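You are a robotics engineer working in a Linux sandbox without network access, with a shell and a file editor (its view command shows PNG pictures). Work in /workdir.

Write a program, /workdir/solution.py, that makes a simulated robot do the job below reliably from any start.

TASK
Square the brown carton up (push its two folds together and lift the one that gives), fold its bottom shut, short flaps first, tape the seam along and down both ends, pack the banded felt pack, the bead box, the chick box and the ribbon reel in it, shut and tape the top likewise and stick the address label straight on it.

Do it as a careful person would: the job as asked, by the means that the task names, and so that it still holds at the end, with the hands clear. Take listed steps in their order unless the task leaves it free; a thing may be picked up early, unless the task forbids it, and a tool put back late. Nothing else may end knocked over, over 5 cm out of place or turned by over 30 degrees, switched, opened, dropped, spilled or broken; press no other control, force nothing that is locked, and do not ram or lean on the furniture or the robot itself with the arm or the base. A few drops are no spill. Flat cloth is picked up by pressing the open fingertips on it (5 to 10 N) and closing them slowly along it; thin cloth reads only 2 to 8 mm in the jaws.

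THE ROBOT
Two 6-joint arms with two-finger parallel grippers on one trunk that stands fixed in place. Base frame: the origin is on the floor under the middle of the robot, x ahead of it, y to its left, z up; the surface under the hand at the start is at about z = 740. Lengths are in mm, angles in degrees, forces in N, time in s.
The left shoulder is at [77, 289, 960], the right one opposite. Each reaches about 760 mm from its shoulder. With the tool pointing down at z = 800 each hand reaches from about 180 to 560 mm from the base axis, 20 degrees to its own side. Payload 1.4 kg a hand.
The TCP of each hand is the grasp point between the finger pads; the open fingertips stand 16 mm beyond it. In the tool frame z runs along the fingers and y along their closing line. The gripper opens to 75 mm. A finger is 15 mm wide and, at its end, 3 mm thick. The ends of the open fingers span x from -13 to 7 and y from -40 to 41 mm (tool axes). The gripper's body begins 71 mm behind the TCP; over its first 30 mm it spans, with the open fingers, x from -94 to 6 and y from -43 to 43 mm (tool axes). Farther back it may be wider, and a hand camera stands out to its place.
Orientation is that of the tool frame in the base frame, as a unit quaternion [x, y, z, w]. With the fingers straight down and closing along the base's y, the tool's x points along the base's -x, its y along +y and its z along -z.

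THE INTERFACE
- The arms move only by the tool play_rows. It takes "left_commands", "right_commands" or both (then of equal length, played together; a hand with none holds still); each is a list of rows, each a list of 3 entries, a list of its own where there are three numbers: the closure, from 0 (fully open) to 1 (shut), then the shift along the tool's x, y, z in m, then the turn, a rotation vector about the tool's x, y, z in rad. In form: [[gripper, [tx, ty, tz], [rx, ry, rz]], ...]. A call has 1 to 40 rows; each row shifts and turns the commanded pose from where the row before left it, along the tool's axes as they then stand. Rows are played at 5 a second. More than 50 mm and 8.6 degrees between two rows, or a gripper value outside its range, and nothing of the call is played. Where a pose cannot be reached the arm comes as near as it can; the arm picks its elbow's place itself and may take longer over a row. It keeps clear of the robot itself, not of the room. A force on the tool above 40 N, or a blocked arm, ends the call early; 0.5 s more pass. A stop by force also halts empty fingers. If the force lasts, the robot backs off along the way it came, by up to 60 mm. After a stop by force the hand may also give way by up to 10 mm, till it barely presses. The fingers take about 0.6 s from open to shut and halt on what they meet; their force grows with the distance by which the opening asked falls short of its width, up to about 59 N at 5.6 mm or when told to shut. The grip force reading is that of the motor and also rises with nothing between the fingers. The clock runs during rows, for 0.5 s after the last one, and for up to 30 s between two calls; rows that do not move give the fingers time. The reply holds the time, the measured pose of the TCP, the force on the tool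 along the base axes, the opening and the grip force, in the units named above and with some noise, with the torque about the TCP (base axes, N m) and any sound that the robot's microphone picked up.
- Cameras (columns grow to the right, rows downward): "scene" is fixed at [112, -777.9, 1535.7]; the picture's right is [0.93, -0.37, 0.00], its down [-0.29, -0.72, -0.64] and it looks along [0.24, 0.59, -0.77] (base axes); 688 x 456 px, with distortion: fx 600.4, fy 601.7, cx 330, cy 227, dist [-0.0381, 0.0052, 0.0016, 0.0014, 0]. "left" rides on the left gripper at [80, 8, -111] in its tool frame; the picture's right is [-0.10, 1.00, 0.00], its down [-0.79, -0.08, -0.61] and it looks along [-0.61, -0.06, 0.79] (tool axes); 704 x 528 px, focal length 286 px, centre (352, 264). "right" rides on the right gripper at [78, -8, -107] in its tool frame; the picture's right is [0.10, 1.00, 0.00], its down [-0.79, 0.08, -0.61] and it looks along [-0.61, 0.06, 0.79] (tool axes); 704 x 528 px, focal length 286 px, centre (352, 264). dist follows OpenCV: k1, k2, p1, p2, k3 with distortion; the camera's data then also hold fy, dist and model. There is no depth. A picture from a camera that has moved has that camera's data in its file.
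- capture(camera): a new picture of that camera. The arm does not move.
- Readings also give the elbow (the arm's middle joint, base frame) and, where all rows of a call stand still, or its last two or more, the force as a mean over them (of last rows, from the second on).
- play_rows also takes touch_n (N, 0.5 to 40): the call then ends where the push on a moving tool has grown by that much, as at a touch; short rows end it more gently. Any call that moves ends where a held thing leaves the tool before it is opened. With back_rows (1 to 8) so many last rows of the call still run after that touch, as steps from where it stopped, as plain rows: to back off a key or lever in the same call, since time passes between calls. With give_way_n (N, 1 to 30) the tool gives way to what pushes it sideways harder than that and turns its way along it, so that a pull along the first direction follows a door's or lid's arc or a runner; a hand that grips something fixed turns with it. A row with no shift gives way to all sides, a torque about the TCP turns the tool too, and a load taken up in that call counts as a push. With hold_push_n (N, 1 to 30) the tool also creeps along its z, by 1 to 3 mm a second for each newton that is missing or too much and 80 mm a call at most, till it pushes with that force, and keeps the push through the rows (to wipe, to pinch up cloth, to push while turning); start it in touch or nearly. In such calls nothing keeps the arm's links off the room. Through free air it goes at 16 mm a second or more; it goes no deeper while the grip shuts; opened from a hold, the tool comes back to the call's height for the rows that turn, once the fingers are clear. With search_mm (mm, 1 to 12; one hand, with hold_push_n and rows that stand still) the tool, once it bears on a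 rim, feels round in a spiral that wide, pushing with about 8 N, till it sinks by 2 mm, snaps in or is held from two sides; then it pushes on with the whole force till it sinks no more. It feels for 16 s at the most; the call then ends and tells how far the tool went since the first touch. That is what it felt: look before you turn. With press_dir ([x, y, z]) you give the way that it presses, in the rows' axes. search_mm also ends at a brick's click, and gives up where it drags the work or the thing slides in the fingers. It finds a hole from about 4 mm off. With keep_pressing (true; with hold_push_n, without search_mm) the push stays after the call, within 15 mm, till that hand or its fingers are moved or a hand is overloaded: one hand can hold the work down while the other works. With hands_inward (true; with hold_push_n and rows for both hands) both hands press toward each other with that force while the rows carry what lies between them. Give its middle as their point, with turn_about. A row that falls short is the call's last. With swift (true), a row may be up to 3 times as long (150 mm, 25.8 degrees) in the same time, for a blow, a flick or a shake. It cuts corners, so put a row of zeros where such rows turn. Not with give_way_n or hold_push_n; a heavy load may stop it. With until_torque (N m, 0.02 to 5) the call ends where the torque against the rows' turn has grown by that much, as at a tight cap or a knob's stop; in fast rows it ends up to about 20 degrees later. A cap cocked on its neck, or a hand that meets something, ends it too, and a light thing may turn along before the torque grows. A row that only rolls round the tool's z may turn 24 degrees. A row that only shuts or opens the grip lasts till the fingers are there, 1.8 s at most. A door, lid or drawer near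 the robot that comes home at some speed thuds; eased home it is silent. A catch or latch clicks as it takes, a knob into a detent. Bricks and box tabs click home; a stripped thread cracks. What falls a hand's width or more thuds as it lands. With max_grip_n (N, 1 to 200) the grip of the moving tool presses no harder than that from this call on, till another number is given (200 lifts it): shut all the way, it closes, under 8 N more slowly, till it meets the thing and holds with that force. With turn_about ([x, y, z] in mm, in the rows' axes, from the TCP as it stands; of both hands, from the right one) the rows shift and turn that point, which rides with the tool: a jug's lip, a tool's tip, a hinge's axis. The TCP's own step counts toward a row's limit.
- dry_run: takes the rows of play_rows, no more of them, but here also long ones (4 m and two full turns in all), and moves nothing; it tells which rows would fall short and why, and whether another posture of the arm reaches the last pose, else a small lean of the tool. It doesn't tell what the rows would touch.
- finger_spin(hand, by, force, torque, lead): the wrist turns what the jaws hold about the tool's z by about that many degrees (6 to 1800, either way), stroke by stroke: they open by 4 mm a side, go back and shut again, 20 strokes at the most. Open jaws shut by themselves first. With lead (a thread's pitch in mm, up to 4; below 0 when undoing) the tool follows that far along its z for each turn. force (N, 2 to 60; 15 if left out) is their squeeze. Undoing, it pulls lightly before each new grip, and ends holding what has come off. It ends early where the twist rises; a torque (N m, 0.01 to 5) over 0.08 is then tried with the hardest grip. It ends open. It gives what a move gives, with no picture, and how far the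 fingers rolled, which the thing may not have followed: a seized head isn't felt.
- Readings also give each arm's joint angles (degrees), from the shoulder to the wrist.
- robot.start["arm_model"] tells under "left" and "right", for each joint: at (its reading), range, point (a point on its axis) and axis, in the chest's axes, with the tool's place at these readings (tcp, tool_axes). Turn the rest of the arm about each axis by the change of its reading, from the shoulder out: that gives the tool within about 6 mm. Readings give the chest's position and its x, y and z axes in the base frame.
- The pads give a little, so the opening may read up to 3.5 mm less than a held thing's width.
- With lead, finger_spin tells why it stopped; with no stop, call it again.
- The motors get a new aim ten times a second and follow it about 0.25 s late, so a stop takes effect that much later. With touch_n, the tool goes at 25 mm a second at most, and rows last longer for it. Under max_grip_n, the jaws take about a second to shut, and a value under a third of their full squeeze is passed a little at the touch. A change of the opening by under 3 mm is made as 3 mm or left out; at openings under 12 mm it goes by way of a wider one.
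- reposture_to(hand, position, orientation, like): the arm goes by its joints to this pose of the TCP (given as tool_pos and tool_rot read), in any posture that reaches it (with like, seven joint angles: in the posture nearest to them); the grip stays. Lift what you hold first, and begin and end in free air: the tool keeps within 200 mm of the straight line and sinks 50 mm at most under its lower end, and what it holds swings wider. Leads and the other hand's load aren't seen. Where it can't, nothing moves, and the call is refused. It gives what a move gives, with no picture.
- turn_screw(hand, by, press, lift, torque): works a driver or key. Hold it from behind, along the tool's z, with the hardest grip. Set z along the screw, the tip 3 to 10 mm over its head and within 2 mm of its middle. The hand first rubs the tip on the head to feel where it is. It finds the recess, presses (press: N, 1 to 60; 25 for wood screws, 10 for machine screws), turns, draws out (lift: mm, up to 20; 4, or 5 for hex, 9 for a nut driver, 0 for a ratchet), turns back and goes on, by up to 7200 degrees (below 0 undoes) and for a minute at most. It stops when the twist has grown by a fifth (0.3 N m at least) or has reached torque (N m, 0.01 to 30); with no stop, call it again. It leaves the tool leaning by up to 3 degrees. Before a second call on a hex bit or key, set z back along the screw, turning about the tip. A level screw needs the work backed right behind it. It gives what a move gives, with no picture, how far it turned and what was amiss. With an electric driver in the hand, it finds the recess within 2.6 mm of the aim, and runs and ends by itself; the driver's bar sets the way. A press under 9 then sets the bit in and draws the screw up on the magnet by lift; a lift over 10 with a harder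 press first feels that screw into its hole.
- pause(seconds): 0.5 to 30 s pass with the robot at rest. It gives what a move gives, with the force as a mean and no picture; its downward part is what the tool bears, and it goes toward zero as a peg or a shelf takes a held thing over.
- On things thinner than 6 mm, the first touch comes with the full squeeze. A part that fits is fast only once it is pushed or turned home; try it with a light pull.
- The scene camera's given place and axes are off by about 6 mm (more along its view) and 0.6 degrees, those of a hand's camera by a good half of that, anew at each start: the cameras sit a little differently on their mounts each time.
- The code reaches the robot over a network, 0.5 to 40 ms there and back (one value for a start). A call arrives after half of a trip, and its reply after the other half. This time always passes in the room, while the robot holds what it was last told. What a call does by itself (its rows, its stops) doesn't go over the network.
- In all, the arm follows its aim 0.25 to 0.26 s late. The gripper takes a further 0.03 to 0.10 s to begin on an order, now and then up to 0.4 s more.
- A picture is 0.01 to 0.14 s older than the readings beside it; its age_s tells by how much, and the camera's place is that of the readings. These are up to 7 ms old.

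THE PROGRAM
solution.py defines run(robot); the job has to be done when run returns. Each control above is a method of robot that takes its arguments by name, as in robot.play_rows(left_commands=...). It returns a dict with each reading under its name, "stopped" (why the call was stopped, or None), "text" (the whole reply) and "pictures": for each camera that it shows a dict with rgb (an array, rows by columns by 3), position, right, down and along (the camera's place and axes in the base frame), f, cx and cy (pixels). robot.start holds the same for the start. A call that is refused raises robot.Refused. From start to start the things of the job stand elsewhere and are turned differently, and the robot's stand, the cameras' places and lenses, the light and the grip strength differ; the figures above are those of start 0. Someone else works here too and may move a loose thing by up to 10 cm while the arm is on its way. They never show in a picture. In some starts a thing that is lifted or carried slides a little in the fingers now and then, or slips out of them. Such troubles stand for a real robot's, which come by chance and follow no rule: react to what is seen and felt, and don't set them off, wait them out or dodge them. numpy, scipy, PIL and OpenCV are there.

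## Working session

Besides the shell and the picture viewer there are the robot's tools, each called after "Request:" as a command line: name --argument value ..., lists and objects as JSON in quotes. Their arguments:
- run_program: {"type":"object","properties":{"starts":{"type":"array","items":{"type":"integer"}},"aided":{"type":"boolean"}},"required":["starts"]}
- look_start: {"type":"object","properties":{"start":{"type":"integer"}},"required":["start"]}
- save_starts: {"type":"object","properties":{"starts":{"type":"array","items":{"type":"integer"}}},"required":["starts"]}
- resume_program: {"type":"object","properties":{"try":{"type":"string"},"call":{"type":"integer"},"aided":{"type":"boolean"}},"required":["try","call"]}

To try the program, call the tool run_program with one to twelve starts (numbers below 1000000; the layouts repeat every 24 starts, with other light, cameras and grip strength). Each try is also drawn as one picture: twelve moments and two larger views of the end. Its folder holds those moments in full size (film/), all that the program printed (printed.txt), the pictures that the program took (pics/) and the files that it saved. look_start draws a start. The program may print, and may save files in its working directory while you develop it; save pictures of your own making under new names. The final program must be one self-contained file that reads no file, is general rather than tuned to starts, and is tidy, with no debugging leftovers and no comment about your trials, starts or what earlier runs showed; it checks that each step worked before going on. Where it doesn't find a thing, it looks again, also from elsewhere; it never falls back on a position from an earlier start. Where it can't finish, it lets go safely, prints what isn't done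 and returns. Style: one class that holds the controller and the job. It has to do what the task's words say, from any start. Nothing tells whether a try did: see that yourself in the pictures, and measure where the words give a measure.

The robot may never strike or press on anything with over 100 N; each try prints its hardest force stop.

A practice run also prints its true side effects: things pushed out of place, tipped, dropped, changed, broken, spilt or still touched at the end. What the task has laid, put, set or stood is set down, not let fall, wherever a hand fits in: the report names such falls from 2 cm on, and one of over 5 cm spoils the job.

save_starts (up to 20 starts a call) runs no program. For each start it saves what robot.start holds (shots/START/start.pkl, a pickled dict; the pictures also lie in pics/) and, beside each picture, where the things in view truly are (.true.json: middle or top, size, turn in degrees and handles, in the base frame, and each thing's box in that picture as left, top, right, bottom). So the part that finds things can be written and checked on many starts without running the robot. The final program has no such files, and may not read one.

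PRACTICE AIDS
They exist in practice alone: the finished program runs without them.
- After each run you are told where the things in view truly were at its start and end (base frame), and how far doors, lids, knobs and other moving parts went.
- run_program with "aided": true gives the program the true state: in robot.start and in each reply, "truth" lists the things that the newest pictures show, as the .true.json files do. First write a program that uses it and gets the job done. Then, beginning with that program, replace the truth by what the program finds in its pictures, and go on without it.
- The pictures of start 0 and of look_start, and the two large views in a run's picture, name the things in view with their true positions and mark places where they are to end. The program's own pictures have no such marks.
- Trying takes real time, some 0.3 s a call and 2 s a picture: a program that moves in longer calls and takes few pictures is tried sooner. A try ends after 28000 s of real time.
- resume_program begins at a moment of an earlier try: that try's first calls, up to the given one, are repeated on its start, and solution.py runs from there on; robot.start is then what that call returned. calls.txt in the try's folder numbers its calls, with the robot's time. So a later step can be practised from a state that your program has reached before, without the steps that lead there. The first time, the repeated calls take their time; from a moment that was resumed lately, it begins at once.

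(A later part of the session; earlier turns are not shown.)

```bash
cd /workdir; python3 - <<'E'
import pickle
for k in range(24):
    r=pickle.load(open('shots/%d/start.pkl'%k,'rb'))
    print(k,[(round(p['f'],1),round(p['cx']),round(p['cy']),'dist' in p) for c,p in r['pictures'].items() if c!='scene'],end='; ')
print(r['pictures']['left'].keys())
E
cat > /tmp/t3.py <<'E'
import sys; sys.path.insert(0,'/workdir')
from per import *
def one(d):
    g,V,P=load(d); H=[fingertip_hint([v for v in V if v.hand==h]) for h in SIDE]; g.error,R=pickle.load(open(d+'/fit.pk','rb'))
    M={n:rigid_model(n,p,(.5,.5,.4)) for n,p in P.items() if n!='feeder'}
    R=g.fit(V,M,UNKNOWN,(20,14,10,7,5,3,2,1.5,1.5),H); pickle.dump((g.error,R),open(d+'/fit2.pk','wb'))
    return d[-7:]+' '.join(f1(g.error[h][:6])+f0(g.error[h][6:12])+f1(g.error[h][12:])+f0(hh(g.error)) for h,hh in zip(SIDE,H))
from multiprocessing import Pool
for o in Pool(2).map(one,sorted(glob.glob('/workdir/runs/08[34]_*'))[:8]): print(o)
E
time OMP_NUM_THREADS=1 python3 /tmp/t3.py
```

```text
0 [(286.0, 352, 264, False), (286.0, 352, 264, False)]; 1 [(286.0, 352, 264, False), (286.0, 352, 264, False)]; 2 [(286.0, 352, 264, False), (286.0, 352, 264, False)]; 3 [(286.0, 352, 264, False), (286.0, 352, 264, False)]; 4 [(286.0, 352, 264, False), (286.0, 352, 264, False)]; 5 [(286.0, 352, 264, False), (286.0, 352, 264, False)]; 6 [(286.0, 352, 264, False), (286.0, 352, 264, False)]; 7 [(286.0, 352, 264, False), (286.0, 352, 264, False)]; 8 [(286.0, 352, 264, False), (286.0, 352, 264, False)]; 9 [(286.0, 352, 264, False), (286.0, 352, 264, False)]; 10 [(286.0, 352, 264, False), (286.0, 352, 264, False)]; 11 [(286.0, 352, 264, False), (286.0, 352, 264, False)]; 12 [(286.0, 352, 264, False), (286.0, 352, 264, False)]; 13 [(286.0, 352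, 264, False), (286.0, 352, 264, False)]; 14 [(286.0, 352, 264, False), (286.0, 352, 264, False)]; 15 [(286.0, 352, 264, False), (286.0, 352, 264, False)]; 16 [(286.0, 352, 264, False), (286.0, 352, 264, False)]; 17 [(286.0, 352, 264, False), (286.0, 352, 264, False)]; 18 [(286.0, 352, 264, False), (286.0, 352, 264, False)]; 19 [(286.0, 352, 264, False), (286.0, 352, 264, False)]; 20 [(286.0, 352, 264, False), (286.0, 352, 264, False)]; 21 [(286.0, 352, 264, False), (286.0, 352, 264, False)]; 22 [(286.0, 352, 264, False), (286.0, 352, 264, False)]; 23 [(286.0, 352, 264, False), (286.0, 352, 264, False)]; dict_keys(['position', 'right', 'down', 'along', 'f', 'cx', 'cy', 'age_s', 'rgb'])
_start1[-0.1 2.0 0.3 -2.2 -0.1 0.9][-1 2 12 -0 1 -0][0.2 -0.2 0.3][2 -1 -1 -0] [0.4 0.6 0.5 -6.3 0.5 1.3][-21 -4 5 -1 -0 3][-0.1 -0.4 -0.2][1 -0 -4 0]
_start7[0.1 1.8 1.1 -3.5 0.3 3.2][-3 3 13 -2 2 -3][-0.0 -0.8 0.3][2 -2 -0 -2] [0.9 1.3 0.6 0.4 2.7 -5.4][10 5 8 -0 0 3][-0.3 -0.4 0.0][2 2 -1 1]
_start0[0.2 1.4 -0.2 0.4 0.8 1.8][5 -1 5 2 1 2][0.4 -0.5 0.0][1 -2 -1 -1] [0.6 0.3 0.2 -0.8 2.3 0.1][3 2 1 11 3 -11][0.0 -0.4 0.5][2 1 0 -0]
start10[0.4 1.5 0.6 0.3 1.7 0.3][10 -0 7 5 -0 -4][0.0 0.0 0.1][1 -3 -1 -3] [0.2 0.6 0.5 0.5 0.0 0.3][10 -4 1 -2 -3 0][0.0 -0.4 -0.1][2 3 -3 1]
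start11[1.0 1.2 -0.5 5.0 3.4 -0.5][23 -3 -1 3 -1 -7][0.6 -0.1 -0.4][1 -2 -3 -1] [0.4 1.1 0.3 -3.9 -0.3 0.3][-8 -7 11 -0 -2 -1][-0.3 -0.2 -0.2][1 1 -2 1]
start12[-0.0 1.1 1.1 -3.3 1.0 -2.6][-4 -4 10 -1 1 1][0.1 -0.0 0.2][1 -2 -0 -3] [0.5 0.1 0.4 -1.2 1.3 -1.0][1 1 0 7 -1 -7][-0.2 -0.1 -0.2][2 2 -2 -0]
_start2[-0.1 1.2 -0.7 -2.9 -0.2 -0.6][-13 -0 6 1 5 1][-0.3 -0.5 -0.2][1 -3 -2 -2] [-0.3 0.9 -0.5 -2.6 -2.5 -2.3][-7 -8 2 -0 -1 -5][0.0 -0.3 -0.7][-0 0 -4 2]
_start3[0.0 1.1 0.1 -1.1 -0.2 0.9][1 2 4 8 5 -9][0.5 -0.4 0.1][2 -3 -2 -2] [0.3 0.6 0.3 3.0 -1.5 -3.5][19 -5 -1 4 -2 0][0.0 -0.5 0.3][3 2 -0 -0]
real	0m12.201s
user	0m23.118s
sys	0m0.528s
```

```bash
cd /workdir; cat > /tmp/t4.py <<'E'
import sys; sys.path.insert(0,'/workdir')
from per import *
GN='bias f cx cy k2 k3 k4 k5 k6 fl fw fz felx fely felz bx by bz cx cy cz rr rz hubr hubz hx hy hl hw hh fx fy fz tx ty'.split()
GS=A(1,.01,1,1,2,2,2,2,2,3,3,2,*[3]*21,2,2)
def torques(h,q):
    p,R,(s,e,w,n),L=forward(h,q); ms=[((s+e)/2,1.3),((e+w)/2,1.),(n,.5),(p-R[:,2]*100-R[:,0]*20,.9)]; a=L[:,1]; sd=SIDE[h]
    t=lambda o,ax,k:sum(np.cross(c-o,-Z*m*9.8)@ax/1000 for c,m in ms[k:])
    return A(0,t(s,a,0)/10,t(e,a,1)/5,t(w,a,2),t(n,-sd*L[:,0],3),t(n,-sd*R[:,2],3))
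def shapes(n,G):
    g=dict(zip(range(len(G)),G)); B=looks(n)
    if n=='flat carton': return [((c-A(75,0,0))*A(1+G[9]/185,1+G[10]/124,1)+A(75,0,G[11]),R,h*(1+np.abs(R.T)@A(G[9]/185,G[10]/124,0))) for c,R,h in B]
    if n=='felt pack': return [(c+Z*G[14]+np.sign(c[0])*X*G[12],R,h+Y*G[13]) for c,R,h in B]
    if n=='bead box': return [(c,R,h+G[15:18]) for c,R,h in B]
    if n=='chick box': return [(c,R,h+G[18:21]) for c,R,h in B]
    if n=='ribbon reel': return disc(12*Z,25+G[21],11+G[22])
    if n=='feeder': return [(c,R,h+G[30:33]) for c,R,h in B]
    return disc(ROLL+(51+G[24])*Z,36+G[23],3)+[(A(-228+G[25],32+G[26],29),np.eye(3),A(68,10,16)+G[27:30])]
def one(a):
    d,G=a; g,V,P=load(d); H=[fingertip_hint([v for v in V if v.hand==h]) for h in SIDE]
    try: x=pickle.load(open(d+'/x.pk','rb'))
    except: E,R=pickle.load(open(d+'/fit2.pk','rb')); x=np.r_[E['left'],E['right'],np.zeros(3*len(P))]
    ns=list(P); S=np.r_[UNKNOWN,UNKNOWN,np.tile([.3,.3,.3],len(P))]; nx=len(x)
    ed={n:[v.outline(n.replace('flat ','')) for v in V] for n in ns}; ow={n:np.repeat(np.arange(len(V)),[e.shape[1] for e in ed[n]]) for n in ns}; ed={n:np.concatenate(ed[n],1) for n in ns}
    TQ=[torques(v.hand,v.q) for v in V]
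    def miss(y,ch,side=0):
        x,G=y[:nx],y[nx:]; E=dict(left=x[:15],right=x[15:30]); o,ax=(np.array(p) for p in zip(*[v.camera(E[v.hand]+np.r_[t*np.r_[0,G[4:9]],np.zeros(9)]) for v,t in zip(V,TQ)])); out=[]
        for i,n in enumerate(ns):
            s=ch[n]; r=ed[n][side,s]; r=r/r[:,2:]; r=unit((r-A(G[2],G[3],0)/286)*A(1,1,1+G[1]))
            out.append(286*ray_gaps(o[ow[n][s]],apply(ax[ow[n][s]],r),placed(shapes(n,G),*on_table(P[n]+x[30+3*i:33+3*i])))-G[0])
        return out
    y=np.r_[x,G]; ev={n:np.arange(len(ow[n])) for n in ns}; ch={};W=[]; stat={}
    for n,m,o in zip(ns,miss(y,ev),miss(y,ev,1)):
        s=np.flatnonzero((abs(m)<5)&(o-m>.5)); stat[n]=(np.median(abs(m[s])),len(s)); ch[n]=s=s[::1+len(s)//600]; t=1/(1+(m[s]/2)**2)**2; tot=np.bincount(ow[n][s],t,len(V))[ow[n][s]]; W.append(np.sqrt(t*np.minimum(8/tot,.5))/.7)
    W=np.concatenate(W)
    def res(y):
        E=dict(left=y[:15],right=y[15:30]); t=A(0,y[nx+33]*1.6,0,y[nx+33]*1.6)+A(-1,0,1,0)*y[nx+34]*2
        return np.r_[W*np.concatenate(miss(y,ch)),H[0](E)+t,H[1](E)+t,y[:nx]/S]
    r=res(y); SS=np.r_[S,GS]; J=np.array([res(y+e/100)-r for e in np.diag(SS)]).T*100
    A_,B_=J[:,:nx],J[:,nx:]; K=np.linalg.pinv(A_); Bp=B_-A_@(K@B_); rp=r-A_@(K@r)
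    return Bp.T@Bp,Bp.T@rp,K@r,K@B_,x,S,stat,rp@rp
from multiprocessing import Pool
D=sorted(glob.glob('/workdir/runs/08[34]_*')); G=np.zeros(len(GN)); [os.path.exists(d+'/x.pk') and os.remove(d+'/x.pk') for d in D]
D=[d for d in D if os.path.exists(d+'/fit2.pk')]
for it in range(4):
    O=Pool(2).map(one,[(d,G) for d in D]); Hh=sum(o[0] for o in O)+np.eye(len(G)); dg=-np.linalg.solve(Hh,sum(o[1] for o in O)+G/GS); G=G+dg*GS
    for d,o in zip(D,O): pickle.dump(o[4]-(o[2]+o[3]@dg)*o[5],open(d+'/x.pk','wb'))
    print('cost %.0f'%sum(o[7] for o in O),{n[:3]:'%.2f/%d'%tuple(np.mean([o[6][n] for o in O if n in o[6]],0)) for n in NAMES})
print(' '.join('%s=%.3f(%.2f)'%(n,v,s) for n,v,s in zip(GN,G,GS*np.sqrt(np.diag(np.linalg.inv(Hh))))))
Xs=np.array([pickle.load(open(d+'/x.pk','rb'))[:30] for d in D]).reshape(-1,2,15); print(f1(Xs[:,0].mean(0)),f1(Xs[:,1].mean(0)),f1(Xs.std((0,1))))
E
time OMP_NUM_THREADS=1 python3 /tmp/t4.py
```

```text
cost 6450 {'fla': '0.76/2656', 'gun': '1.10/488', 'fee': '1.71/370', 'fel': '0.73/350', 'bea': '0.58/357', 'chi': '0.65/462', 'rib': '0.65/296'}
cost 4803 {'fla': '0.54/2673', 'gun': '0.67/509', 'fee': '0.78/402', 'fel': '0.56/354', 'bea': '0.37/358', 'chi': '0.41/462', 'rib': '0.51/298'}
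cost 4548 {'fla': '0.51/2676', 'gun': '0.58/511', 'fee': '0.57/407', 'fel': '0.53/353', 'bea': '0.34/358', 'chi': '0.41/464', 'rib': '0.49/297'}
cost 4494 {'fla': '0.50/2677', 'gun': '0.58/513', 'fee': '0.51/409', 'fel': '0.52/352', 'bea': '0.34/357', 'chi': '0.41/463', 'rib': '0.48/297'}
bias=-0.412(0.03) f=-0.000(0.00) cx=-0.510(0.09) cy=-1.242(0.15) k2=0.946(0.02) k3=1.015(0.06) k4=0.327(0.02) k5=0.699(0.03) k6=0.226(0.10) fl=1.164(0.10) fw=0.558(0.08) fz=0.176(0.09) felx=0.486(0.07) fely=0.624(0.11) felz=0.769(0.15) bx=-0.173(0.08) by=0.157(0.08) bz=-0.237(0.13) cx=-0.306(0.08) cy=-0.106(0.07) cz=0.632(0.12) rr=-0.158(0.07) rz=1.663(0.12) hubr=0.859(0.11) hubz=1.599(0.17) hx=0.758(0.22) hy=-1.537(0.32) hl=-2.751(0.18) hw=0.108(0.17) hh=-0.406(0.16) fx=0.271(0.09) fy=-4.379(0.13) fz=-2.653(0.11) tx=-0.529(0.23) ty=-0.123(0.11)
[0.2 -1.0 -0.1 -0.3 0.8 0.4 4.3 -2.2 0.9 0.2 1.4 -0.7 0.1 0.1 -0.0] [0.4 -0.4 -0.0 -1.7 0.3 -1.4 1.0 -1.3 6.3 -0.1 -0.3 0.3 0.0 0.2 -0.0] [0.4 0.4 0.5 2.8 1.4 2.1 11.1 3.2 4.6 3.7 1.9 4.2 0.2 0.2 0.3]
real	0m21.471s
user	0m40.559s
sys	0m1.490s
```

```bash
cd /workdir; cat > /tmp/t5.py <<'E'
import sys
src=open('/tmp/t4.py').read()
mode=sys.argv[1]
src=src.replace("tx ty'.split()","tx ty b2 b3 b4 b5 b6 m1 m2 m3 m4 m5 m6 s2'.split()").replace("*[3]*21,2,2)","*[3]*21,2,2,*[1]*12)")
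src=src.replace("TQ=[torques(v.hand,v.q) for v in V]","TQ=[torques(v.hand,v.q) for v in V]; MV=[np.sign(v.q-V[i-1].q)*(i%9>0) for i,v in enumerate(V)]")
ex={'none':(0,'0'),'flex':(12,'t*x[-12:].reshape(2,6)[k//9]*.3'),'scale':(12,'(v.q-PARKED)/60*x[-12:].reshape(2,6)[k//9]*.3'),'back':(12,'np.tanh(t*10)*x[-12:].reshape(2,6)[k//9]*.3'),'view':(108,'x[-108:].reshape(18,6)[k]*.15')}[mode]
src=src.replace("np.r_[t*np.r_[0,G[4:9]],np.zeros(9)]) for v,t in zip(V,TQ)]","np.r_[t*np.r_[0,G[4:9]]+np.tanh(t*10)*np.r_[0,G[35:40]]+MV[k]*G[40:46]+np.eye(6)[1]*sin(v.q[1])*G[46]+"+ex[1]+",np.zeros(9)]) for k,(v,t) in enumerate(zip(V,TQ))]")
src=src.replace("np.zeros(3*len(P))]","np.zeros(3*len(P)+%d)]"%ex[0]).replace("np.tile([.3,.3,.3],len(P))]","np.tile([.3,.3,.3],len(P)),np.ones(%d)]"%ex[0])
src=src.replace("    print('cost","    if it==3: print('cost").replace("print(' '.join('%s=%.3f(%.2f)'%(n,v,s) for n,v,s in","print(' '.join('%s=%.2f'%(n,v) for n,v,s in").replace("np.diag(np.linalg.inv(Hh))))))","np.diag(np.linalg.inv(Hh)))) if n[0] in 'kms' or n[1:].isdigit() or n=='bias'))")
src+="\nif %d: print(f1(np.array([pickle.load(open(d+'/x.pk','rb'))[-%d:] for d in D]).reshape(-1,6).std(0)))"%(ex[0],ex[0])
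exec(src)
E
for m in none flex scale back view; do echo $m; OMP_NUM_THREADS=1 python3 /tmp/t5.py $m | sed 's/^\[.*\] \[.*\] \[/sd [/'; done
```

```text
none
cost 3968 {'fla': '0.46/2677', 'gun': '0.54/515', 'fee': '0.49/411', 'fel': '0.51/352', 'bea': '0.33/359', 'chi': '0.37/463', 'rib': '0.46/297'}
bias=-0.43 k2=1.85 k3=-0.44 k4=0.44 k5=0.20 k6=-0.84 b2=0.52 b3=-0.86 b4=0.07 b5=0.07 b6=0.00 m1=-0.11 m2=0.08 m3=0.06 m4=-0.02 m5=-0.12 m6=-0.07 s2=-0.80
sd [0.4 0.3 0.5 2.5 1.5 2.1 11.1 3.3 3.5 3.7 1.9 4.3 0.2 0.2 0.3]
flex
cost 3796 {'fla': '0.42/2676', 'gun': '0.51/515', 'fee': '0.47/411', 'fel': '0.52/353', 'bea': '0.32/358', 'chi': '0.35/465', 'rib': '0.45/297'}
bias=-0.48 k2=2.35 k3=-0.39 k4=0.49 k5=0.27 k6=-1.02 b2=0.42 b3=-0.61 b4=0.09 b5=0.07 b6=0.05 m1=-0.10 m2=0.07 m3=0.06 m4=-0.01 m5=-0.11 m6=-0.06 s2=-1.10
sd [0.4 0.4 0.6 2.6 1.5 2.1 10.6 3.2 3.0 3.6 1.9 4.2 0.2 0.2 0.3]
[0.0 0.5 0.9 0.5 1.0 1.3]
scale
cost 3528 {'fla': '0.37/2677', 'gun': '0.47/516', 'fee': '0.44/412', 'fel': '0.52/352', 'bea': '0.30/358', 'chi': '0.31/466', 'rib': '0.42/297'}
bias=-0.46 k2=1.71 k3=-0.29 k4=0.56 k5=0.14 k6=-3.81 b2=0.69 b3=-0.93 b4=0.05 b5=0.15 b6=0.45 m1=-0.07 m2=0.10 m3=0.08 m4=0.04 m5=-0.05 m6=-0.09 s2=-0.98
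sd [0.4 0.3 0.8 2.7 1.5 2.1 10.6 3.3 3.8 3.6 1.9 4.2 0.2 0.2 0.3]
[0.5 0.9 0.7 0.5 1.0 0.6]
back
cost 3814 {'fla': '0.43/2676', 'gun': '0.51/515', 'fee': '0.47/412', 'fel': '0.49/354', 'bea': '0.31/359', 'chi': '0.35/466', 'rib': '0.44/298'}
bias=-0.47 k2=2.03 k3=-0.38 k4=0.51 k5=0.38 k6=-1.46 b2=0.38 b3=-0.62 b4=0.03 b5=0.08 b6=0.16 m1=-0.10 m2=0.10 m3=0.10 m4=0.00 m5=-0.10 m6=-0.03 s2=-0.92
sd [0.3 0.2 0.6 2.7 1.5 2.1 10.8 3.4 3.7 3.7 1.9 4.0 0.2 0.2 0.3]
[0.0 0.7 0.5 0.3 0.2 0.7]
view
cost 2497 {'fla': '0.26/2681', 'gun': '0.35/519', 'fee': '0.30/414', 'fel': '0.40/355', 'bea': '0.19/360', 'chi': '0.20/468', 'rib': '0.30/299'}
bias=-0.46 k2=0.71 k3=0.30 k4=0.10 k5=0.20 k6=-3.04 b2=0.34 b3=-0.90 b4=0.19 b5=-0.02 b6=0.38 m1=-0.09 m2=-0.09 m3=-0.02 m4=-0.02 m5=-0.05 m6=-0.09 s2=0.09
sd [0.4 0.3 0.5 2.7 1.5 2.0 10.5 2.7 2.6 3.7 2.0 4.1 0.3 0.2 0.2]
[0.8 0.6 0.4 0.4 0.9 0.7]
```

```bash
cd /workdir; python3 - <<'E'
import re
def sub(f,*pairs):
    s=open(f).read()
    for a,b in zip(pairs[::2],pairs[1::2]):
        assert a in s,(f,a); s=s.replace(a,b)
    open(f,'w').write(s)
open('/workdir/ed.py','w').write('''def sub(f,*pairs):
    f='/workdir/src/'+[n for n in sorted(__import__('os').listdir('/workdir/src')) if n.startswith(str(f))][0] if isinstance(f,int) else f
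    s=open(f).read()
    for a,b in zip(pairs[::2],pairs[1::2]):
        assert a in s,(f,a); s=s.replace(a,b)
    open(f,'w').write(s)
def cut(f,a,b,new):
    f='/workdir/src/'+[n for n in sorted(__import__('os').listdir('/workdir/src')) if n.startswith(str(f))][0] if isinstance(f,int) else f
    s=open(f).read(); i=s.index(a); j=s.index(b,i+1) if b else len(s); open(f,'w').write(s[:i]+new+s[j:])
''')
sub('src/10_geometry.py','def margin(q):','''def offsets(q, error):
    """By how much the links stand off the readings of their joints, through an arm's errors and its weight."""
    q = np.asarray(q, float)
    leans = np.cumsum(q[..., 1:4], -1) - ELBOW_BEND * Y
    return error[:6] + np.concatenate([sin(leans), cos(leans[..., 2:]) * cos(q[..., 4:5]), np.ones_like(q[..., :1])], -1) @ FLEX


def margin(q):''',"PARKED =","""FLEX = np.array([(0, 0.75, 0, 0, 0, 0), (0, 0.45, 0.95, 0, 0, 0), (0, 0.14, 0.3, 0.5, 0, 0), (0, 0, 0, 0, 0.4, 0),
                 (0, -0.7, -0.1, 0, 0, 0)])
PARKED =""")
sub('src/30_control.py',"q + self.error[hand][:6]","q + offsets(q, self.error[hand])",
"        return inverse(hand, position, np.broadcast_to(axes, position.shape + (3,))) - self.error[hand][:6]","        q = inverse(hand, position, np.broadcast_to(axes, position.shape + (3,)))\n        return q - offsets(q - self.error[hand][:6], self.error[hand])")
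sub('src/28_sight.py',"self.q + error[:6]","self.q + offsets(self.q, error)",'vec(picture["cx"], picture["cy"])','vec(picture["cx"], picture["cy"]) - 0.5',"/ 2 - 3.25)","/ 2 - 2.85)",
"np.repeat([2.5, 10, 5, 0.35], [6, 3, 3, 3])","vec(0.6, 0.6, 0.7, 3, 2, 2.5, 12, 4, 5, 4, 3, 5, 0.3, 0.3, 0.3)",
"(6, -39, 15), (6, 39, 15)","(5.5, -39.1, 15), (5.5, 39.1, 15)",
"disc(ROLL + (GUN_HEIGHT + 22) * Z, 36, 3) + [(vec(-228, 32, GUN_HEIGHT), np.eye(3), vec(68, 10, 16))]","disc(ROLL + (GUN_HEIGHT + 23.5) * Z, 36.8, 3) + [(vec(-227.3, 31, GUN_HEIGHT), np.eye(3), vec(65.3, 10, 15.6))]",
"        return placed(panels(88, [0] * 4, [0] * 4), HALF_WIDTH * heading(2) @ np.array([X, Z, -Y]) + CARD * Z, turn(X, 90))",
"        return [(vec(*middle), turn(Y, -slope), vec(half_length, half_width, 1.9)) for *middle, slope, half_length, half_width in FLAT]",
"vec(37 * side, 0, 23.5), np.eye(3), vec(17.5, 25.5, 2)","vec(37.5 * side, 0, 24.2), np.eye(3), vec(17.5, 26.1, 2)",
"disc(half[2] * Z, half[0] - 2, half[2] - 1)","disc(half[2] * Z, half[0] - 2, half[2] + 0.6)",
"OPEN_TIPS =","""# The panels of the flat carton: middle, slope, half length and half width.
FLAT = ((0, 0, 1.9, 0, 111, 48), (0, 0, 1.9, 0, 106.5, 124.4), (-35.5, 0, 7.9, 2, 75.5, 45), (-35, 0, 7.9, 2, 71.3, 121.2),
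        (150.5, 0, 10.6, 0, 110.5, 48), (150, 0, 10.6, 0, 106.7, 124.4), (185.5, 0, 4.4, 2, 75.5, 45), (185, 0, 4.4, 2, 71.3, 121.2))
OPEN_TIPS =""",
"""    position, tool = forward(view.hand, view.q)[:2]
    image""","""    position, tool = forward(view.hand, view.q + offsets(view.q, np.zeros(15)))[:2]
    image""")
sub('/tmp/t4.py',"if n=='ribbon reel': return disc(12*Z,25+G[21],11+G[22])","if n=='ribbon reel': return disc(12*Z,25+G[21],12.6+G[22])","[(c,R,h+G[30:33]) for c,R,h in B]","[(c+A(0,G[35],G[36]),R,h+G[30:33]) for c,R,h in B]","tx ty'","tx ty foy foz'","*[3]*21,2,2)","*[3]*21,2,2,5,3)",
"disc(ROLL+(51+G[24])*Z,36+G[23],3)+[(A(-228+G[25],32+G[26],29),np.eye(3),A(68,10,16)+G[27:30])]","disc(ROLL+(52.5+G[24])*Z,36.8+G[23],3)+[(A(-227.3+G[25],31+G[26],29),np.eye(3),A(65.3,10,15.6)+G[27:30])]")
E
OMP_NUM_THREADS=1 python3 /tmp/t3.py >/dev/null; sed -i 's/\[:8\]//' /tmp/t3.py;  OMP_NUM_THREADS=1 python3 /tmp/t3.py >/dev/null; OMP_NUM_THREADS=1 python3 /tmp/t4.py | tail -3
```

```text
cost 7109 {'fla': '0.55/2782', 'gun': '0.58/537', 'fee': '0.45/382', 'fel': '0.51/348', 'bea': '0.37/370', 'chi': '0.42/405', 'rib': '0.48/306'}
bias=-0.168(0.02) f=-0.001(0.00) cx=-0.166(0.07) cy=-1.223(0.11) k2=-0.071(0.02) k3=-0.029(0.04) k4=0.061(0.01) k5=1.184(0.03) k6=0.828(0.08) fl=0.992(0.08) fw=0.112(0.06) fz=-0.209(0.07) felx=0.035(0.06) fely=0.157(0.09) felz=-0.235(0.12) bx=0.028(0.07) by=0.300(0.06) bz=-0.440(0.10) cx=-0.250(0.07) cy=-0.079(0.05) cz=0.528(0.10) rr=-0.185(0.05) rz=0.197(0.10) hubr=0.122(0.09) hubz=-0.619(0.13) hx=0.105(0.17) hy=0.503(0.24) hl=-0.119(0.14) hw=0.089(0.12) hh=-0.137(0.12) fx=0.535(0.07) fy=-5.801(0.10) fz=-1.456(0.10) tx=-1.051(0.18) ty=0.018(0.09) foy=4.129(0.15) foz=-2.338(0.12)
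[0.2 -0.1 0.1 -0.5 0.9 -0.1 5.0 -2.6 1.7 -0.1 1.4 -0.1 0.2 0.1 0.0] [0.3 0.5 0.6 -1.6 0.2 0.2 4.2 -2.5 7.7 1.7 -0.4 -0.4 0.0 0.2 -0.1] [0.3 0.4 0.6 2.6 1.3 2.3 10.9 3.0 4.4 4.1 1.8 3.9 0.3 0.2 0.2]
```

```bash
cd /workdir
python3 - <<'E'
from ed import *
sub(10,"(0, 0, 0, 0, 0.4, 0)","(0, 0, 0, 0, -0.45, 0)")
sub(28,"FEEDER = vec(59, 60, 37.5)","FEEDER, LABEL, LABEL_PLACE = vec(59.5, 54.2, 35.6), vec(38, 57, 0.1), vec(0, -30, 75)",
"(0, 0, 1.9, 0, 111, 48)","(0, 0, 1.9, 0, 112, 48)","(-35.5, 0, 7.9, 2, 75.5, 45)","(-36, 0, 7.9, 2, 76, 45)","(150.5, 0, 10.6, 0, 110.5, 48)","(151, 0, 10.6, 0, 111, 48)","(185.5, 0, 4.4, 2, 75.5, 45)","(186, 0, 4.4, 2, 76, 45)",
'"carton": (22, 40, 0.27, 0.62, 2)','"carton": (22, 40, 0.27, 0.8, 2)',
"MAP_STEP = 4.0","""TURNS = {"flat carton": range(-180, 0, 10), "gun": range(-56, 57, 8), "feeder": range(-130, -49, 10), "ribbon reel": (0,),
         **dict.fromkeys(("felt pack", "bead box", "chick box"), range(0, 180, 15))}
GATES = (24, 16, 10, 6, 4, 2.5, 1.5, 1.5)
CAMERA, SIGHT = vec(80, 0, -111), unit(vec(-0.3, 0, 1))
MAP_STEP = 4.0""",
'''        self.rgb = np''','''        self.edges = {}
        self.rgb = np''',
"def ray_gaps(",'''def bulk(name, place):
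    """The blocks that the arms have to keep clear of, for a thing at a place."""
    origin, axes = on_table(place)
    if name == "gun":
        return gun_blocks((origin + GUN_HEIGHT * Z, axes))
    if name == "feeder":
        return {name: (origin + FEEDER[2] * Z, axes, FEEDER), "feeder label": (origin + axes @ LABEL_PLACE, axes, LABEL)}
    if name == "flat carton":
        return {"carton": (origin + axes @ vec(HALF_WIDTH, 0, 6), axes, vec(186, 124, 6))}
    return {name: (origin + GOODS[name][2] * Z, axes, GOODS[name])}


def carton_model(box, angles):
    """What fit needs to know of the opened carton; its angles are its skew and those of its upper and lower flaps."""
    centre, axes = box
    loose = np.r_[1 if min(angles[1:5]) > 85 or min(angles[5:]) > 85 else 10, np.where(angles[1:] > 85, 0.01, 5 + angles[1:] / 4)]
    return dict(colour="carton", guess=np.r_[centre[:2], 0, angles], spread=np.r_[25, 25, 12, loose],
                shape=lambda p: placed(panels(p[3], p[4:8], p[8:]), vec(*p[:2], centre[2]), turn(Z, p[2]) @ axes))


def ray_gaps(''')
cut(28,"    def outline(","        contours = ",'''    def outline(self, colour):
        if colour not in self.edges:
            self.edges[colour] = self.trace(colour)
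        return self.edges[colour]

    def trace(self, colour):
        """Rays, in the camera's axes, to the edge of what has a colour where nothing dark lies beyond, and just outside it."""
''')
sub(35,"**{hand: self.calibration[hand] for hand in hands}}\n        guess, spread = dict(state), {","**{hand: self.error[hand] for hand in hands}}\n        guess, spread = {**state, **self.calibration}, {",
"def search(self, views, name, turns):","def search(self, views, name):","for deg in turns:","for deg in TURNS[name]:",
"return max(found, key=lambda pair: pair[0])","return max(found, key=lambda pair: pair[0])[1]","from above, and how well.","from above.",
"def fit(self, views, models, slack, gates, hints=()):","def fit(self, views, models, slack, gates=GATES, hints=()):")
open('src/35_look.py','a').write('''
    def match(self, views, colour, blocks):
        """How well blocks agree with the views, up to 1: their colour fills them and ends at their outline."""
        pixels = np.stack(np.meshgrid(np.arange(3, 704, 5), np.arange(3, 528, 5)), -1).reshape(-1, 2)
        counts = np.zeros((2, 2))
        for view in views:
            origin, axes = view.camera(self.error[view.hand])
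            gaps = view.focal * ray_gaps(origin[None], view.rays(pixels) @ axes.T, blocks)
            filled, plain, hidden = (image[pixels[:, 1], pixels[:, 0]] for image in (view.patches(colour), view.mask(colour), view.hidden()))
            shown = (hidden == 0) | (plain == 1)
            for row, (zone, right) in enumerate((((-12 < gaps) & (gaps < -2), filled), ((2 < gaps) & (gaps < 12), 1 - plain))):
                counts[row] += right[zone & shown].sum(), (zone & shown).sum()
        return (counts[:, 0] / (counts[:, 1] + 3)).sum() - 1

    def best_fit(self, views, model, shifts, slack=0 * SLACK):
        """Fit a thing from several guesses; tells how well the best fit matches, and its arguments."""
        fits = []
        for shift in shifts:
            guess = model["guess"] + np.pad(shift, (0, len(model["guess"]) - 3))
            self.error = {**self.error, **{view.hand: self.calibration[view.hand] for view in views}}
            arguments, count = self.fit(views, {"thing": {**model, "guess": guess}}, slack + 0.001)["thing"]
            fits.append((count, arguments, self.error))
        _, arguments, self.error = max(fits, key=lambda fit: fit[0])
        return self.match(views, model["colour"], model["shape"](arguments)), arguments

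    def find(self, views, name):
        """Search the whole table for a thing; tells how well it matches, and its place."""
        turns = (0, 45, 90, 135) if name.endswith("box") else (0,)
        return self.best_fit(views, rigid_model(name, self.search(views, name)), [deg * Z for deg in turns])

    def right_way_round(self, views, place):
        """The flat carton's outline is the same after half a turn, but the slots between its flaps lie off its middle."""
        other = vec(*place[:2] + 2 * HALF_WIDTH * heading(place[2])[:2], place[2] + 180)
        across, along = combinations((-100, -85, -70, 70, 85, 100), range(34, 47, 2))
        slots = np.column_stack([along, across, 10 + 0 * along]).reshape(6, -1, 3)

        def darkness(place):
            origin, axes = on_table(place)
            values = np.vstack([view.sample(view.value, view.pixels(origin + slots @ axes.T, self.error[view.hand])) for view in views])
            return np.nanmedian(values.min(1) / values.max(1))

        return min((place, other), key=darkness)

    def note(self, name, place):
        self.places[name] = place
        self.blocks.update(bulk(name, place))

    def tour(self):
        """Views of the whole table from both hands."""
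        views = []
        for hand in ("right", "left"):
            self.park(OTHER[hand])
            for q in SURVEY[hand]:
                with suppress(Trouble):
                    self.travel({hand: vec(*q)}, {hand: STROKE})
                    views.append(self.view(hand))
        return views

    def survey(self, views):
        """Find all things, and with them the errors of both arms."""
        hints = [fingertip_hint([view for view in views if view.hand == hand]) for hand in SIDE]
        name = "flat carton"
        place = self.fit(views, {name: rigid_model(name, self.search(views, name))}, UNKNOWN, GATES, hints)[name][0]
        self.calibration = self.error
        models = {name: rigid_model(name, self.right_way_round(views, place))}
        models.update({name: rigid_model(name, self.find(views, name)[1]) for name in TURNS if name not in models})
        self.calibration = dict.fromkeys(SIDE, np.zeros(15))
        for name, (place, _) in self.fit(views, models, UNKNOWN, GATES[2:], hints).items():
            self.note(name, place)
        self.calibration = self.error
        return {name: self.match(views, model["colour"], model["shape"](self.places[name])) for name, model in models.items()}
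''')
sub(30,"        self.white = {}\n","        self.white, self.places = {}, {}\n")
sub('/workdir/per.py',"p[:2]+=R@A(0,26)","p[:2]+=R@A(0,30)")
E
cat > /tmp/t1.py <<'E'
import sys; sys.path.insert(0,'/workdir')
from per import *
def one(d):
    g,V,P=load(d); t=time.time(); sc=g.survey(V); o=d[-7:]+' %.0fs '%(time.time()-t)+f2(list(sc.values())); R=g.places
    ns=[n for n in R if n in P]; a=np.array([[*R[n][:2],0] for n in ns]); b=np.array([[*P[n][:2],0] for n in ns])
    Rr=Rotation.align_vectors(b-b.mean(0),a-a.mean(0))[0]; e=Rr.apply(a-a.mean(0))+b.mean(0)-b; dy=Rr.as_rotvec(degrees=True)[2]
    o+=' | '+f0(a.mean(0)[:2]-b.mean(0)[:2])+'%.1f '%dy+' '.join(n[:3]+f0([*(turn(Z,-P[n][2])@x)[:2],0 if 'reel' in n else (R[n][2]+dy-P[n][2]+90)%180-90]) for n,x in zip(ns,e))+' bz'+f0([g.error[h][8] for h in SIDE])
    pickle.dump((g.error,R,g.white),open(d+'/fit.pk','wb'))
    return o
if __name__=='__main__':
    from multiprocessing import Pool
    for o in Pool(2).map(one,sorted(glob.glob(sys.argv[1]))): print(o)
E
cp /tmp/t1.py sv.py; time OMP_NUM_THREADS=1 python3 sv.py '/workdir/runs/08[34]_*'
```

```text
/workdir/core.py:460: RuntimeWarning: invalid value encountered in sqrt
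  return ((beyond / np.sqrt(1.0001 - way ** 2)).max(-1) / np.maximum(-(start * way).sum(-1), 80)).min(0)
/workdir/core.py:460: RuntimeWarning: invalid value encountered in sqrt
  return ((beyond / np.sqrt(1.0001 - way ** 2)).max(-1) / np.maximum(-(start * way).sum(-1), 80)).min(0)
multiprocessing.pool.RemoteTraceback: 
"""
Traceback (most recent call last):
  File "/workdir/sv.py", line 4, in one
    g,V,P=load(d); t=time.time(); sc=g.survey(V); o=d[-7:]+' %.0fs '%(time.time()-t)+f2(list(sc.values())); R=g.places
                                     ~~~~~~~~^^^
  File "/workdir/core.py", line 1016, in survey
    self.note(name, place)
    ~~~~~~~~~^^^^^^^^^^^^^
TypeError: Dev.note() takes 1 positional argument but 3 were given
"""

The above exception was the direct cause of the following exception:

Traceback (most recent call last):
  File "/workdir/sv.py", line 12, in <module>
    for o in Pool(2).map(one,sorted(glob.glob(sys.argv[1]))): print(o)
             ~~~~~~~~~~~^^^^^^^^^^^^^^^^^^^^^^^^^^^^^^^^^^^^
TypeError: Dev.note() takes 1 positional argument but 3 were given

real	0m34.099s
user	0m58.949s
sys	0m0.547s
```

```bash
cd /workdir; sed -i 's/s\.note()/s.heed()/g; s/def note(s):/def heed(s):/' dev.py; python3 - <<'E'
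from ed import *
sub(28,'''tool.T @ np.column_stack([picture[k] for k in ("right", "down", "along")])''','''tool.T @ frame(picture["along"], picture["right"])''')
E
time OMP_NUM_THREADS=1 python3 sv.py '/workdir/runs/08[34]_*' 2>&1 | tail -15
```

```text
_start1 10s [1.00 0.98 0.82 0.89 0.98 0.71 0.71] | [14 4]-0.1 fla[0 -0 0] gun[0 -1 0] fee[-0 -0 0] rib[-0 0 0] fel[1 -0 -1] bea[-0 0 -0] chi[0 -0 -0] bz[4 8]
_start7 9s [0.95 0.96 0.05 0.95 0.96 0.83 0.79] | [-79 -34]-0.0 fla[19 218 0] gun[-108 -7 1] fee[40 154 -18] rib[3 35 0] fel[57 20 -0] bea[-31 154 -0] chi[-265 -166 1] bz[5 12]
_start0 10s [0.99 0.98 0.84 0.90 0.99 0.94 0.80] | [-0 2]-0.1 fla[-0 -0 -0] gun[-1 2 0] fee[1 1 -0] rib[-1 1 0] fel[0 0 0] bea[0 -0 0] chi[1 -0 -0] bz[-0 5]
start10 9s [0.97 0.94 0.72 0.95 0.98 0.57 0.89] | [-6 10]-0.7 fla[1 -0 1] gun[0 6 3] fee[2 0 0] rib[1 0 0] fel[0 1 -0] bea[-1 -1 -1] chi[1 1 0] bz[3 4]
start11 9s [0.96 0.97 0.64 0.87 0.97 0.90 0.74] | [-3 15]-0.9 fla[0 -1 1] gun[0 -2 -0] fee[-0 -1 1] rib[-1 1 0] fel[-1 -1 0] bea[-0 -0 -0] chi[0 0 -0] bz[-8 13]
start12 9s [0.99 0.98 0.79 0.96 0.98 0.90 0.96] | [8 4]0.1 fla[-1 0 -0] gun[-1 1 1] fee[-0 0 0] rib[-0 -0 0] fel[-0 -0 0] bea[-1 -0 0] chi[-1 -0 0] bz[4 5]
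_start2 9s [0.99 0.95 0.84 0.89 0.99 0.78 0.84] | [15 8]-0.3 fla[1 -1 -0] gun[1 2 1] fee[1 1 0] rib[-0 -0 0] fel[1 0 -1] bea[-1 -0 1] chi[-0 -0 -0] bz[1 4]
_start3 9s [0.99 0.98 0.81 0.96 0.97 0.76 0.79] | [-4 4]0.0 fla[0 0 -0] gun[-0 1 0] fee[-0 0 -0] rib[-0 0 0] fel[-0 0 -0] bea[0 -0 0] chi[-1 -1 0] bz[-1 4]
_start4 9s [0.99 0.94 0.82 0.94 0.86 0.91 0.82] | [4 8]-0.3 fla[1 -0 0] gun[-0 1 0] fee[-0 -1 1] rib[-0 1 0] fel[0 -1 -1] bea[-1 0 0] chi[-0 0 0] bz[2 7]
_start5 9s [0.99 0.97 0.91 0.97 0.98 0.85 0.79] | [7 4]-0.2 fla[-1 -0 0] gun[-0 3 0] fee[1 1 -1] rib[0 -1 0] fel[-0 1 -0] bea[1 -1 0] chi[-0 1 0] bz[1 7]
_start6 9s [0.99 0.97 0.82 0.97 0.98 0.83 0.69] | [-4 7]-0.2 fla[1 -1 0] gun[-1 2 1] fee[1 1 1] rib[0 1 0] fel[0 -0 -1] bea[0 0 0] chi[-1 1 1] bz[0 5]
_start8 10s [0.98 0.96 0.84 0.95 0.99 0.95 0.68] | [-6 8]-0.0 fla[-0 1 -0] gun[-0 2 0] fee[0 1 -0] rib[-0 0 0] fel[1 0 -0] bea[0 -0 -0] chi[-0 1 0] bz[-1 2]
_start9 9s [0.99 0.95 0.79 0.96 0.97 0.86 0.68] | [2 7]-0.1 fla[0 0 0] gun[-0 1 0] fee[-0 0 1] rib[1 1 0] fel[1 -0 0] bea[-1 0 -0] chi[0 -0 -1] bz[3 6]
real	1m6.513s
user	2m2.694s
sys	0m0.609s
```

```bash
cd /workdir
python3 - <<'E'
from ed import *
cut(35,"    def from_above(","    def fit(",'''    def from_above(self, views, masks, height):
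        """A map of the share of the views in whose masks each spot at a height above the table lies."""
        votes, seen, points = 0, 0.02, MAP + height * Z
        for view, mask in zip(views, masks):
            pixels = view.pixels(points, self.error[view.hand])
            sight = view.camera(self.error[view.hand])[0] - points
            weight = unit(sight)[..., 2] ** 4 * np.nan_to_num(view.sample(mask | (1 - view.hidden()), pixels))
            votes, seen = votes + weight * np.nan_to_num(view.sample(mask, pixels)), seen + weight
        return np.float32(votes / seen)

    def search(self, views, name):
        """Places and turns at which a thing's colour shows from above, the best first."""
        model, scores = rigid_model(name, (0, 0, 0)), []
        top = max(centre[2] + np.abs(axes[2]) @ half for centre, axes, half in model["shape"](model["guess"]))
        share = self.from_above(views, [view.patches(model["colour"]) for view in views], top - TABLE - 3)
        spots = np.stack(np.meshgrid(*[np.arange(-80, 81) * MAP_STEP] * 2, 0, indexing="ij"), -1)[:, :, 0]
        for deg in TURNS[name]:
            gaps = block_gaps(spots, [footprint(block) for block in model["shape"]((0, 0, deg))])
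            inside, ring = gaps < 2, (gaps > 8) & (gaps < 30)
            scores.append(cv2.filter2D(share, -1, inside / inside.sum() - 0.7 * ring / ring.sum(), borderType=cv2.BORDER_CONSTANT))
        scores = np.array(scores)
        for _ in range(3):
            way, *cell = np.unravel_index(scores.argmax(), scores.shape)
            yield vec(*MAP[tuple(cell)][:2], TURNS[name][way])
            scores[:, np.linalg.norm(MAP - MAP[tuple(cell)], axis=-1) < 70] = -1

''')
sub(35,'''        return self.best_fit(views, rigid_model(name, self.search(views, name)), [deg * Z for deg in turns])
''','''        fits = []
        for place in self.search(views, name):
            fits.append(self.best_fit(views, rigid_model(name, place), [deg * Z for deg in turns]))
            if fits[-1][0] > FAIR_MATCH:
                break
        return max(fits, key=lambda fit: fit[0])
''',"rigid_model(name, self.search(views, name))}","rigid_model(name, next(self.search(views, name)))}",
"        self.calibration = self.error\n        return {name","""        self.calibration = self.error
        bare = self.from_above(views, [np.uint8((view.saturation < 0.12) & (view.value > 0.55)) for view in views], 0) > 0.6
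        covered = block_gaps(MAP, [footprint(block) for name, place in self.places.items() for block in bulk(name, place).values()]) < 0
        top = cv2.morphologyEx(np.uint8(bare | covered), cv2.MORPH_CLOSE, np.ones((15, 15)))
        self.inland = MAP_STEP * cv2.distanceTransform(np.pad(top, 1), cv2.DIST_L2, 5)[1:-1, 1:-1]
        return {name""")
sub(28,"GATES = ","FAIR_MATCH = 0.5\nGATES = ","def bulk(",'''def footprint(block):
    """A level block drawn out up and down without end."""
    centre, axes, half = block
    return centre, axes, np.where(np.abs(axes[2]) > 0.9, 2000, half)


def bulk(''')
sub('/workdir/sv.py',"(g.error,R,g.white)","(g.error,R,g.white,g.inland)")
E
time OMP_NUM_THREADS=1 python3 sv.py '/workdir/runs/08[34]_*' 2>&1 | cut -c1-200 | head -3
cat > maps.py <<'E'
from per import *
def px(p): p=np.asarray(p,float); return np.stack([(460-p[...,1])/4,(760-p[...,0])/4],-1)
def base(inl): return cv2.cvtColor(np.uint8(np.where(inl>0,np.minimum(150+inl*2,230),40))[::-1,::-1],cv2.COLOR_GRAY2BGR)
def blk(im,b,col,w=1):
    c,R,h=b; S=np.array(np.meshgrid(*[(-1,1)]*3)).reshape(3,-1).T; cv2.polylines(im,[cv2.convexHull(np.int32(px(c+(S*h)@R.T)*16))],True,col,w,cv2.LINE_AA,4)
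if __name__=='__main__':
    I=[]
    for d in sorted(glob.glob('/workdir/runs/08[34]_*'),key=lambda d:int(d.split('start')[1])):
        E,R,_,inl=pickle.load(open(d+'/fit.pk','rb')); im=base(inl)
        for n,p in R.items():
            for b in bulk(n,p).values(): blk(im,b,(0,100,0))
        blk(im,whole_carton(standing((405,-110),140,127),(FLAP,FLAP)),(0,0,255)); cv2.putText(im,d.split('start')[1],(3,15),0,.5,(0,255,255)); I.append(im)
    sheet(I,5,scale=1.2)
E
python3 maps.py
```

```text
_start1 8s [1.00 0.98 0.82 0.89 0.98 0.71 0.70] | [13 5]-0.2 fla[0 -0 0] gun[0 -1 0] fee[-0 -0 0] rib[-0 0 0] fel[0 -0 -1] bea[-0 0 -0] chi[0 -0 -0] bz[4 8]
_start7 9s [0.95 0.96 0.76 0.95 0.96 0.83 0.80] | [4 -0]-0.1 fla[-0 0 -0] gun[0 0 0] fee[-0 -3 -0] rib[0 -0 0] fel[-1 0 -1] bea[-0 1 -1] chi[0 -1 1] bz[5 13]
_start0 9s [0.99 0.98 0.84 0.89 0.99 0.94 0.80] | [-0 1]-0.1 fla[-0 -0 -0] gun[-1 2 0] fee[1 1 -0] rib[-1 1 0] fel[0 0 0] bea[0 -0 0] chi[1 -0 -0] bz[-0 5]
real	1m1.813s
user	1m53.351s
sys	0m0.636s
```

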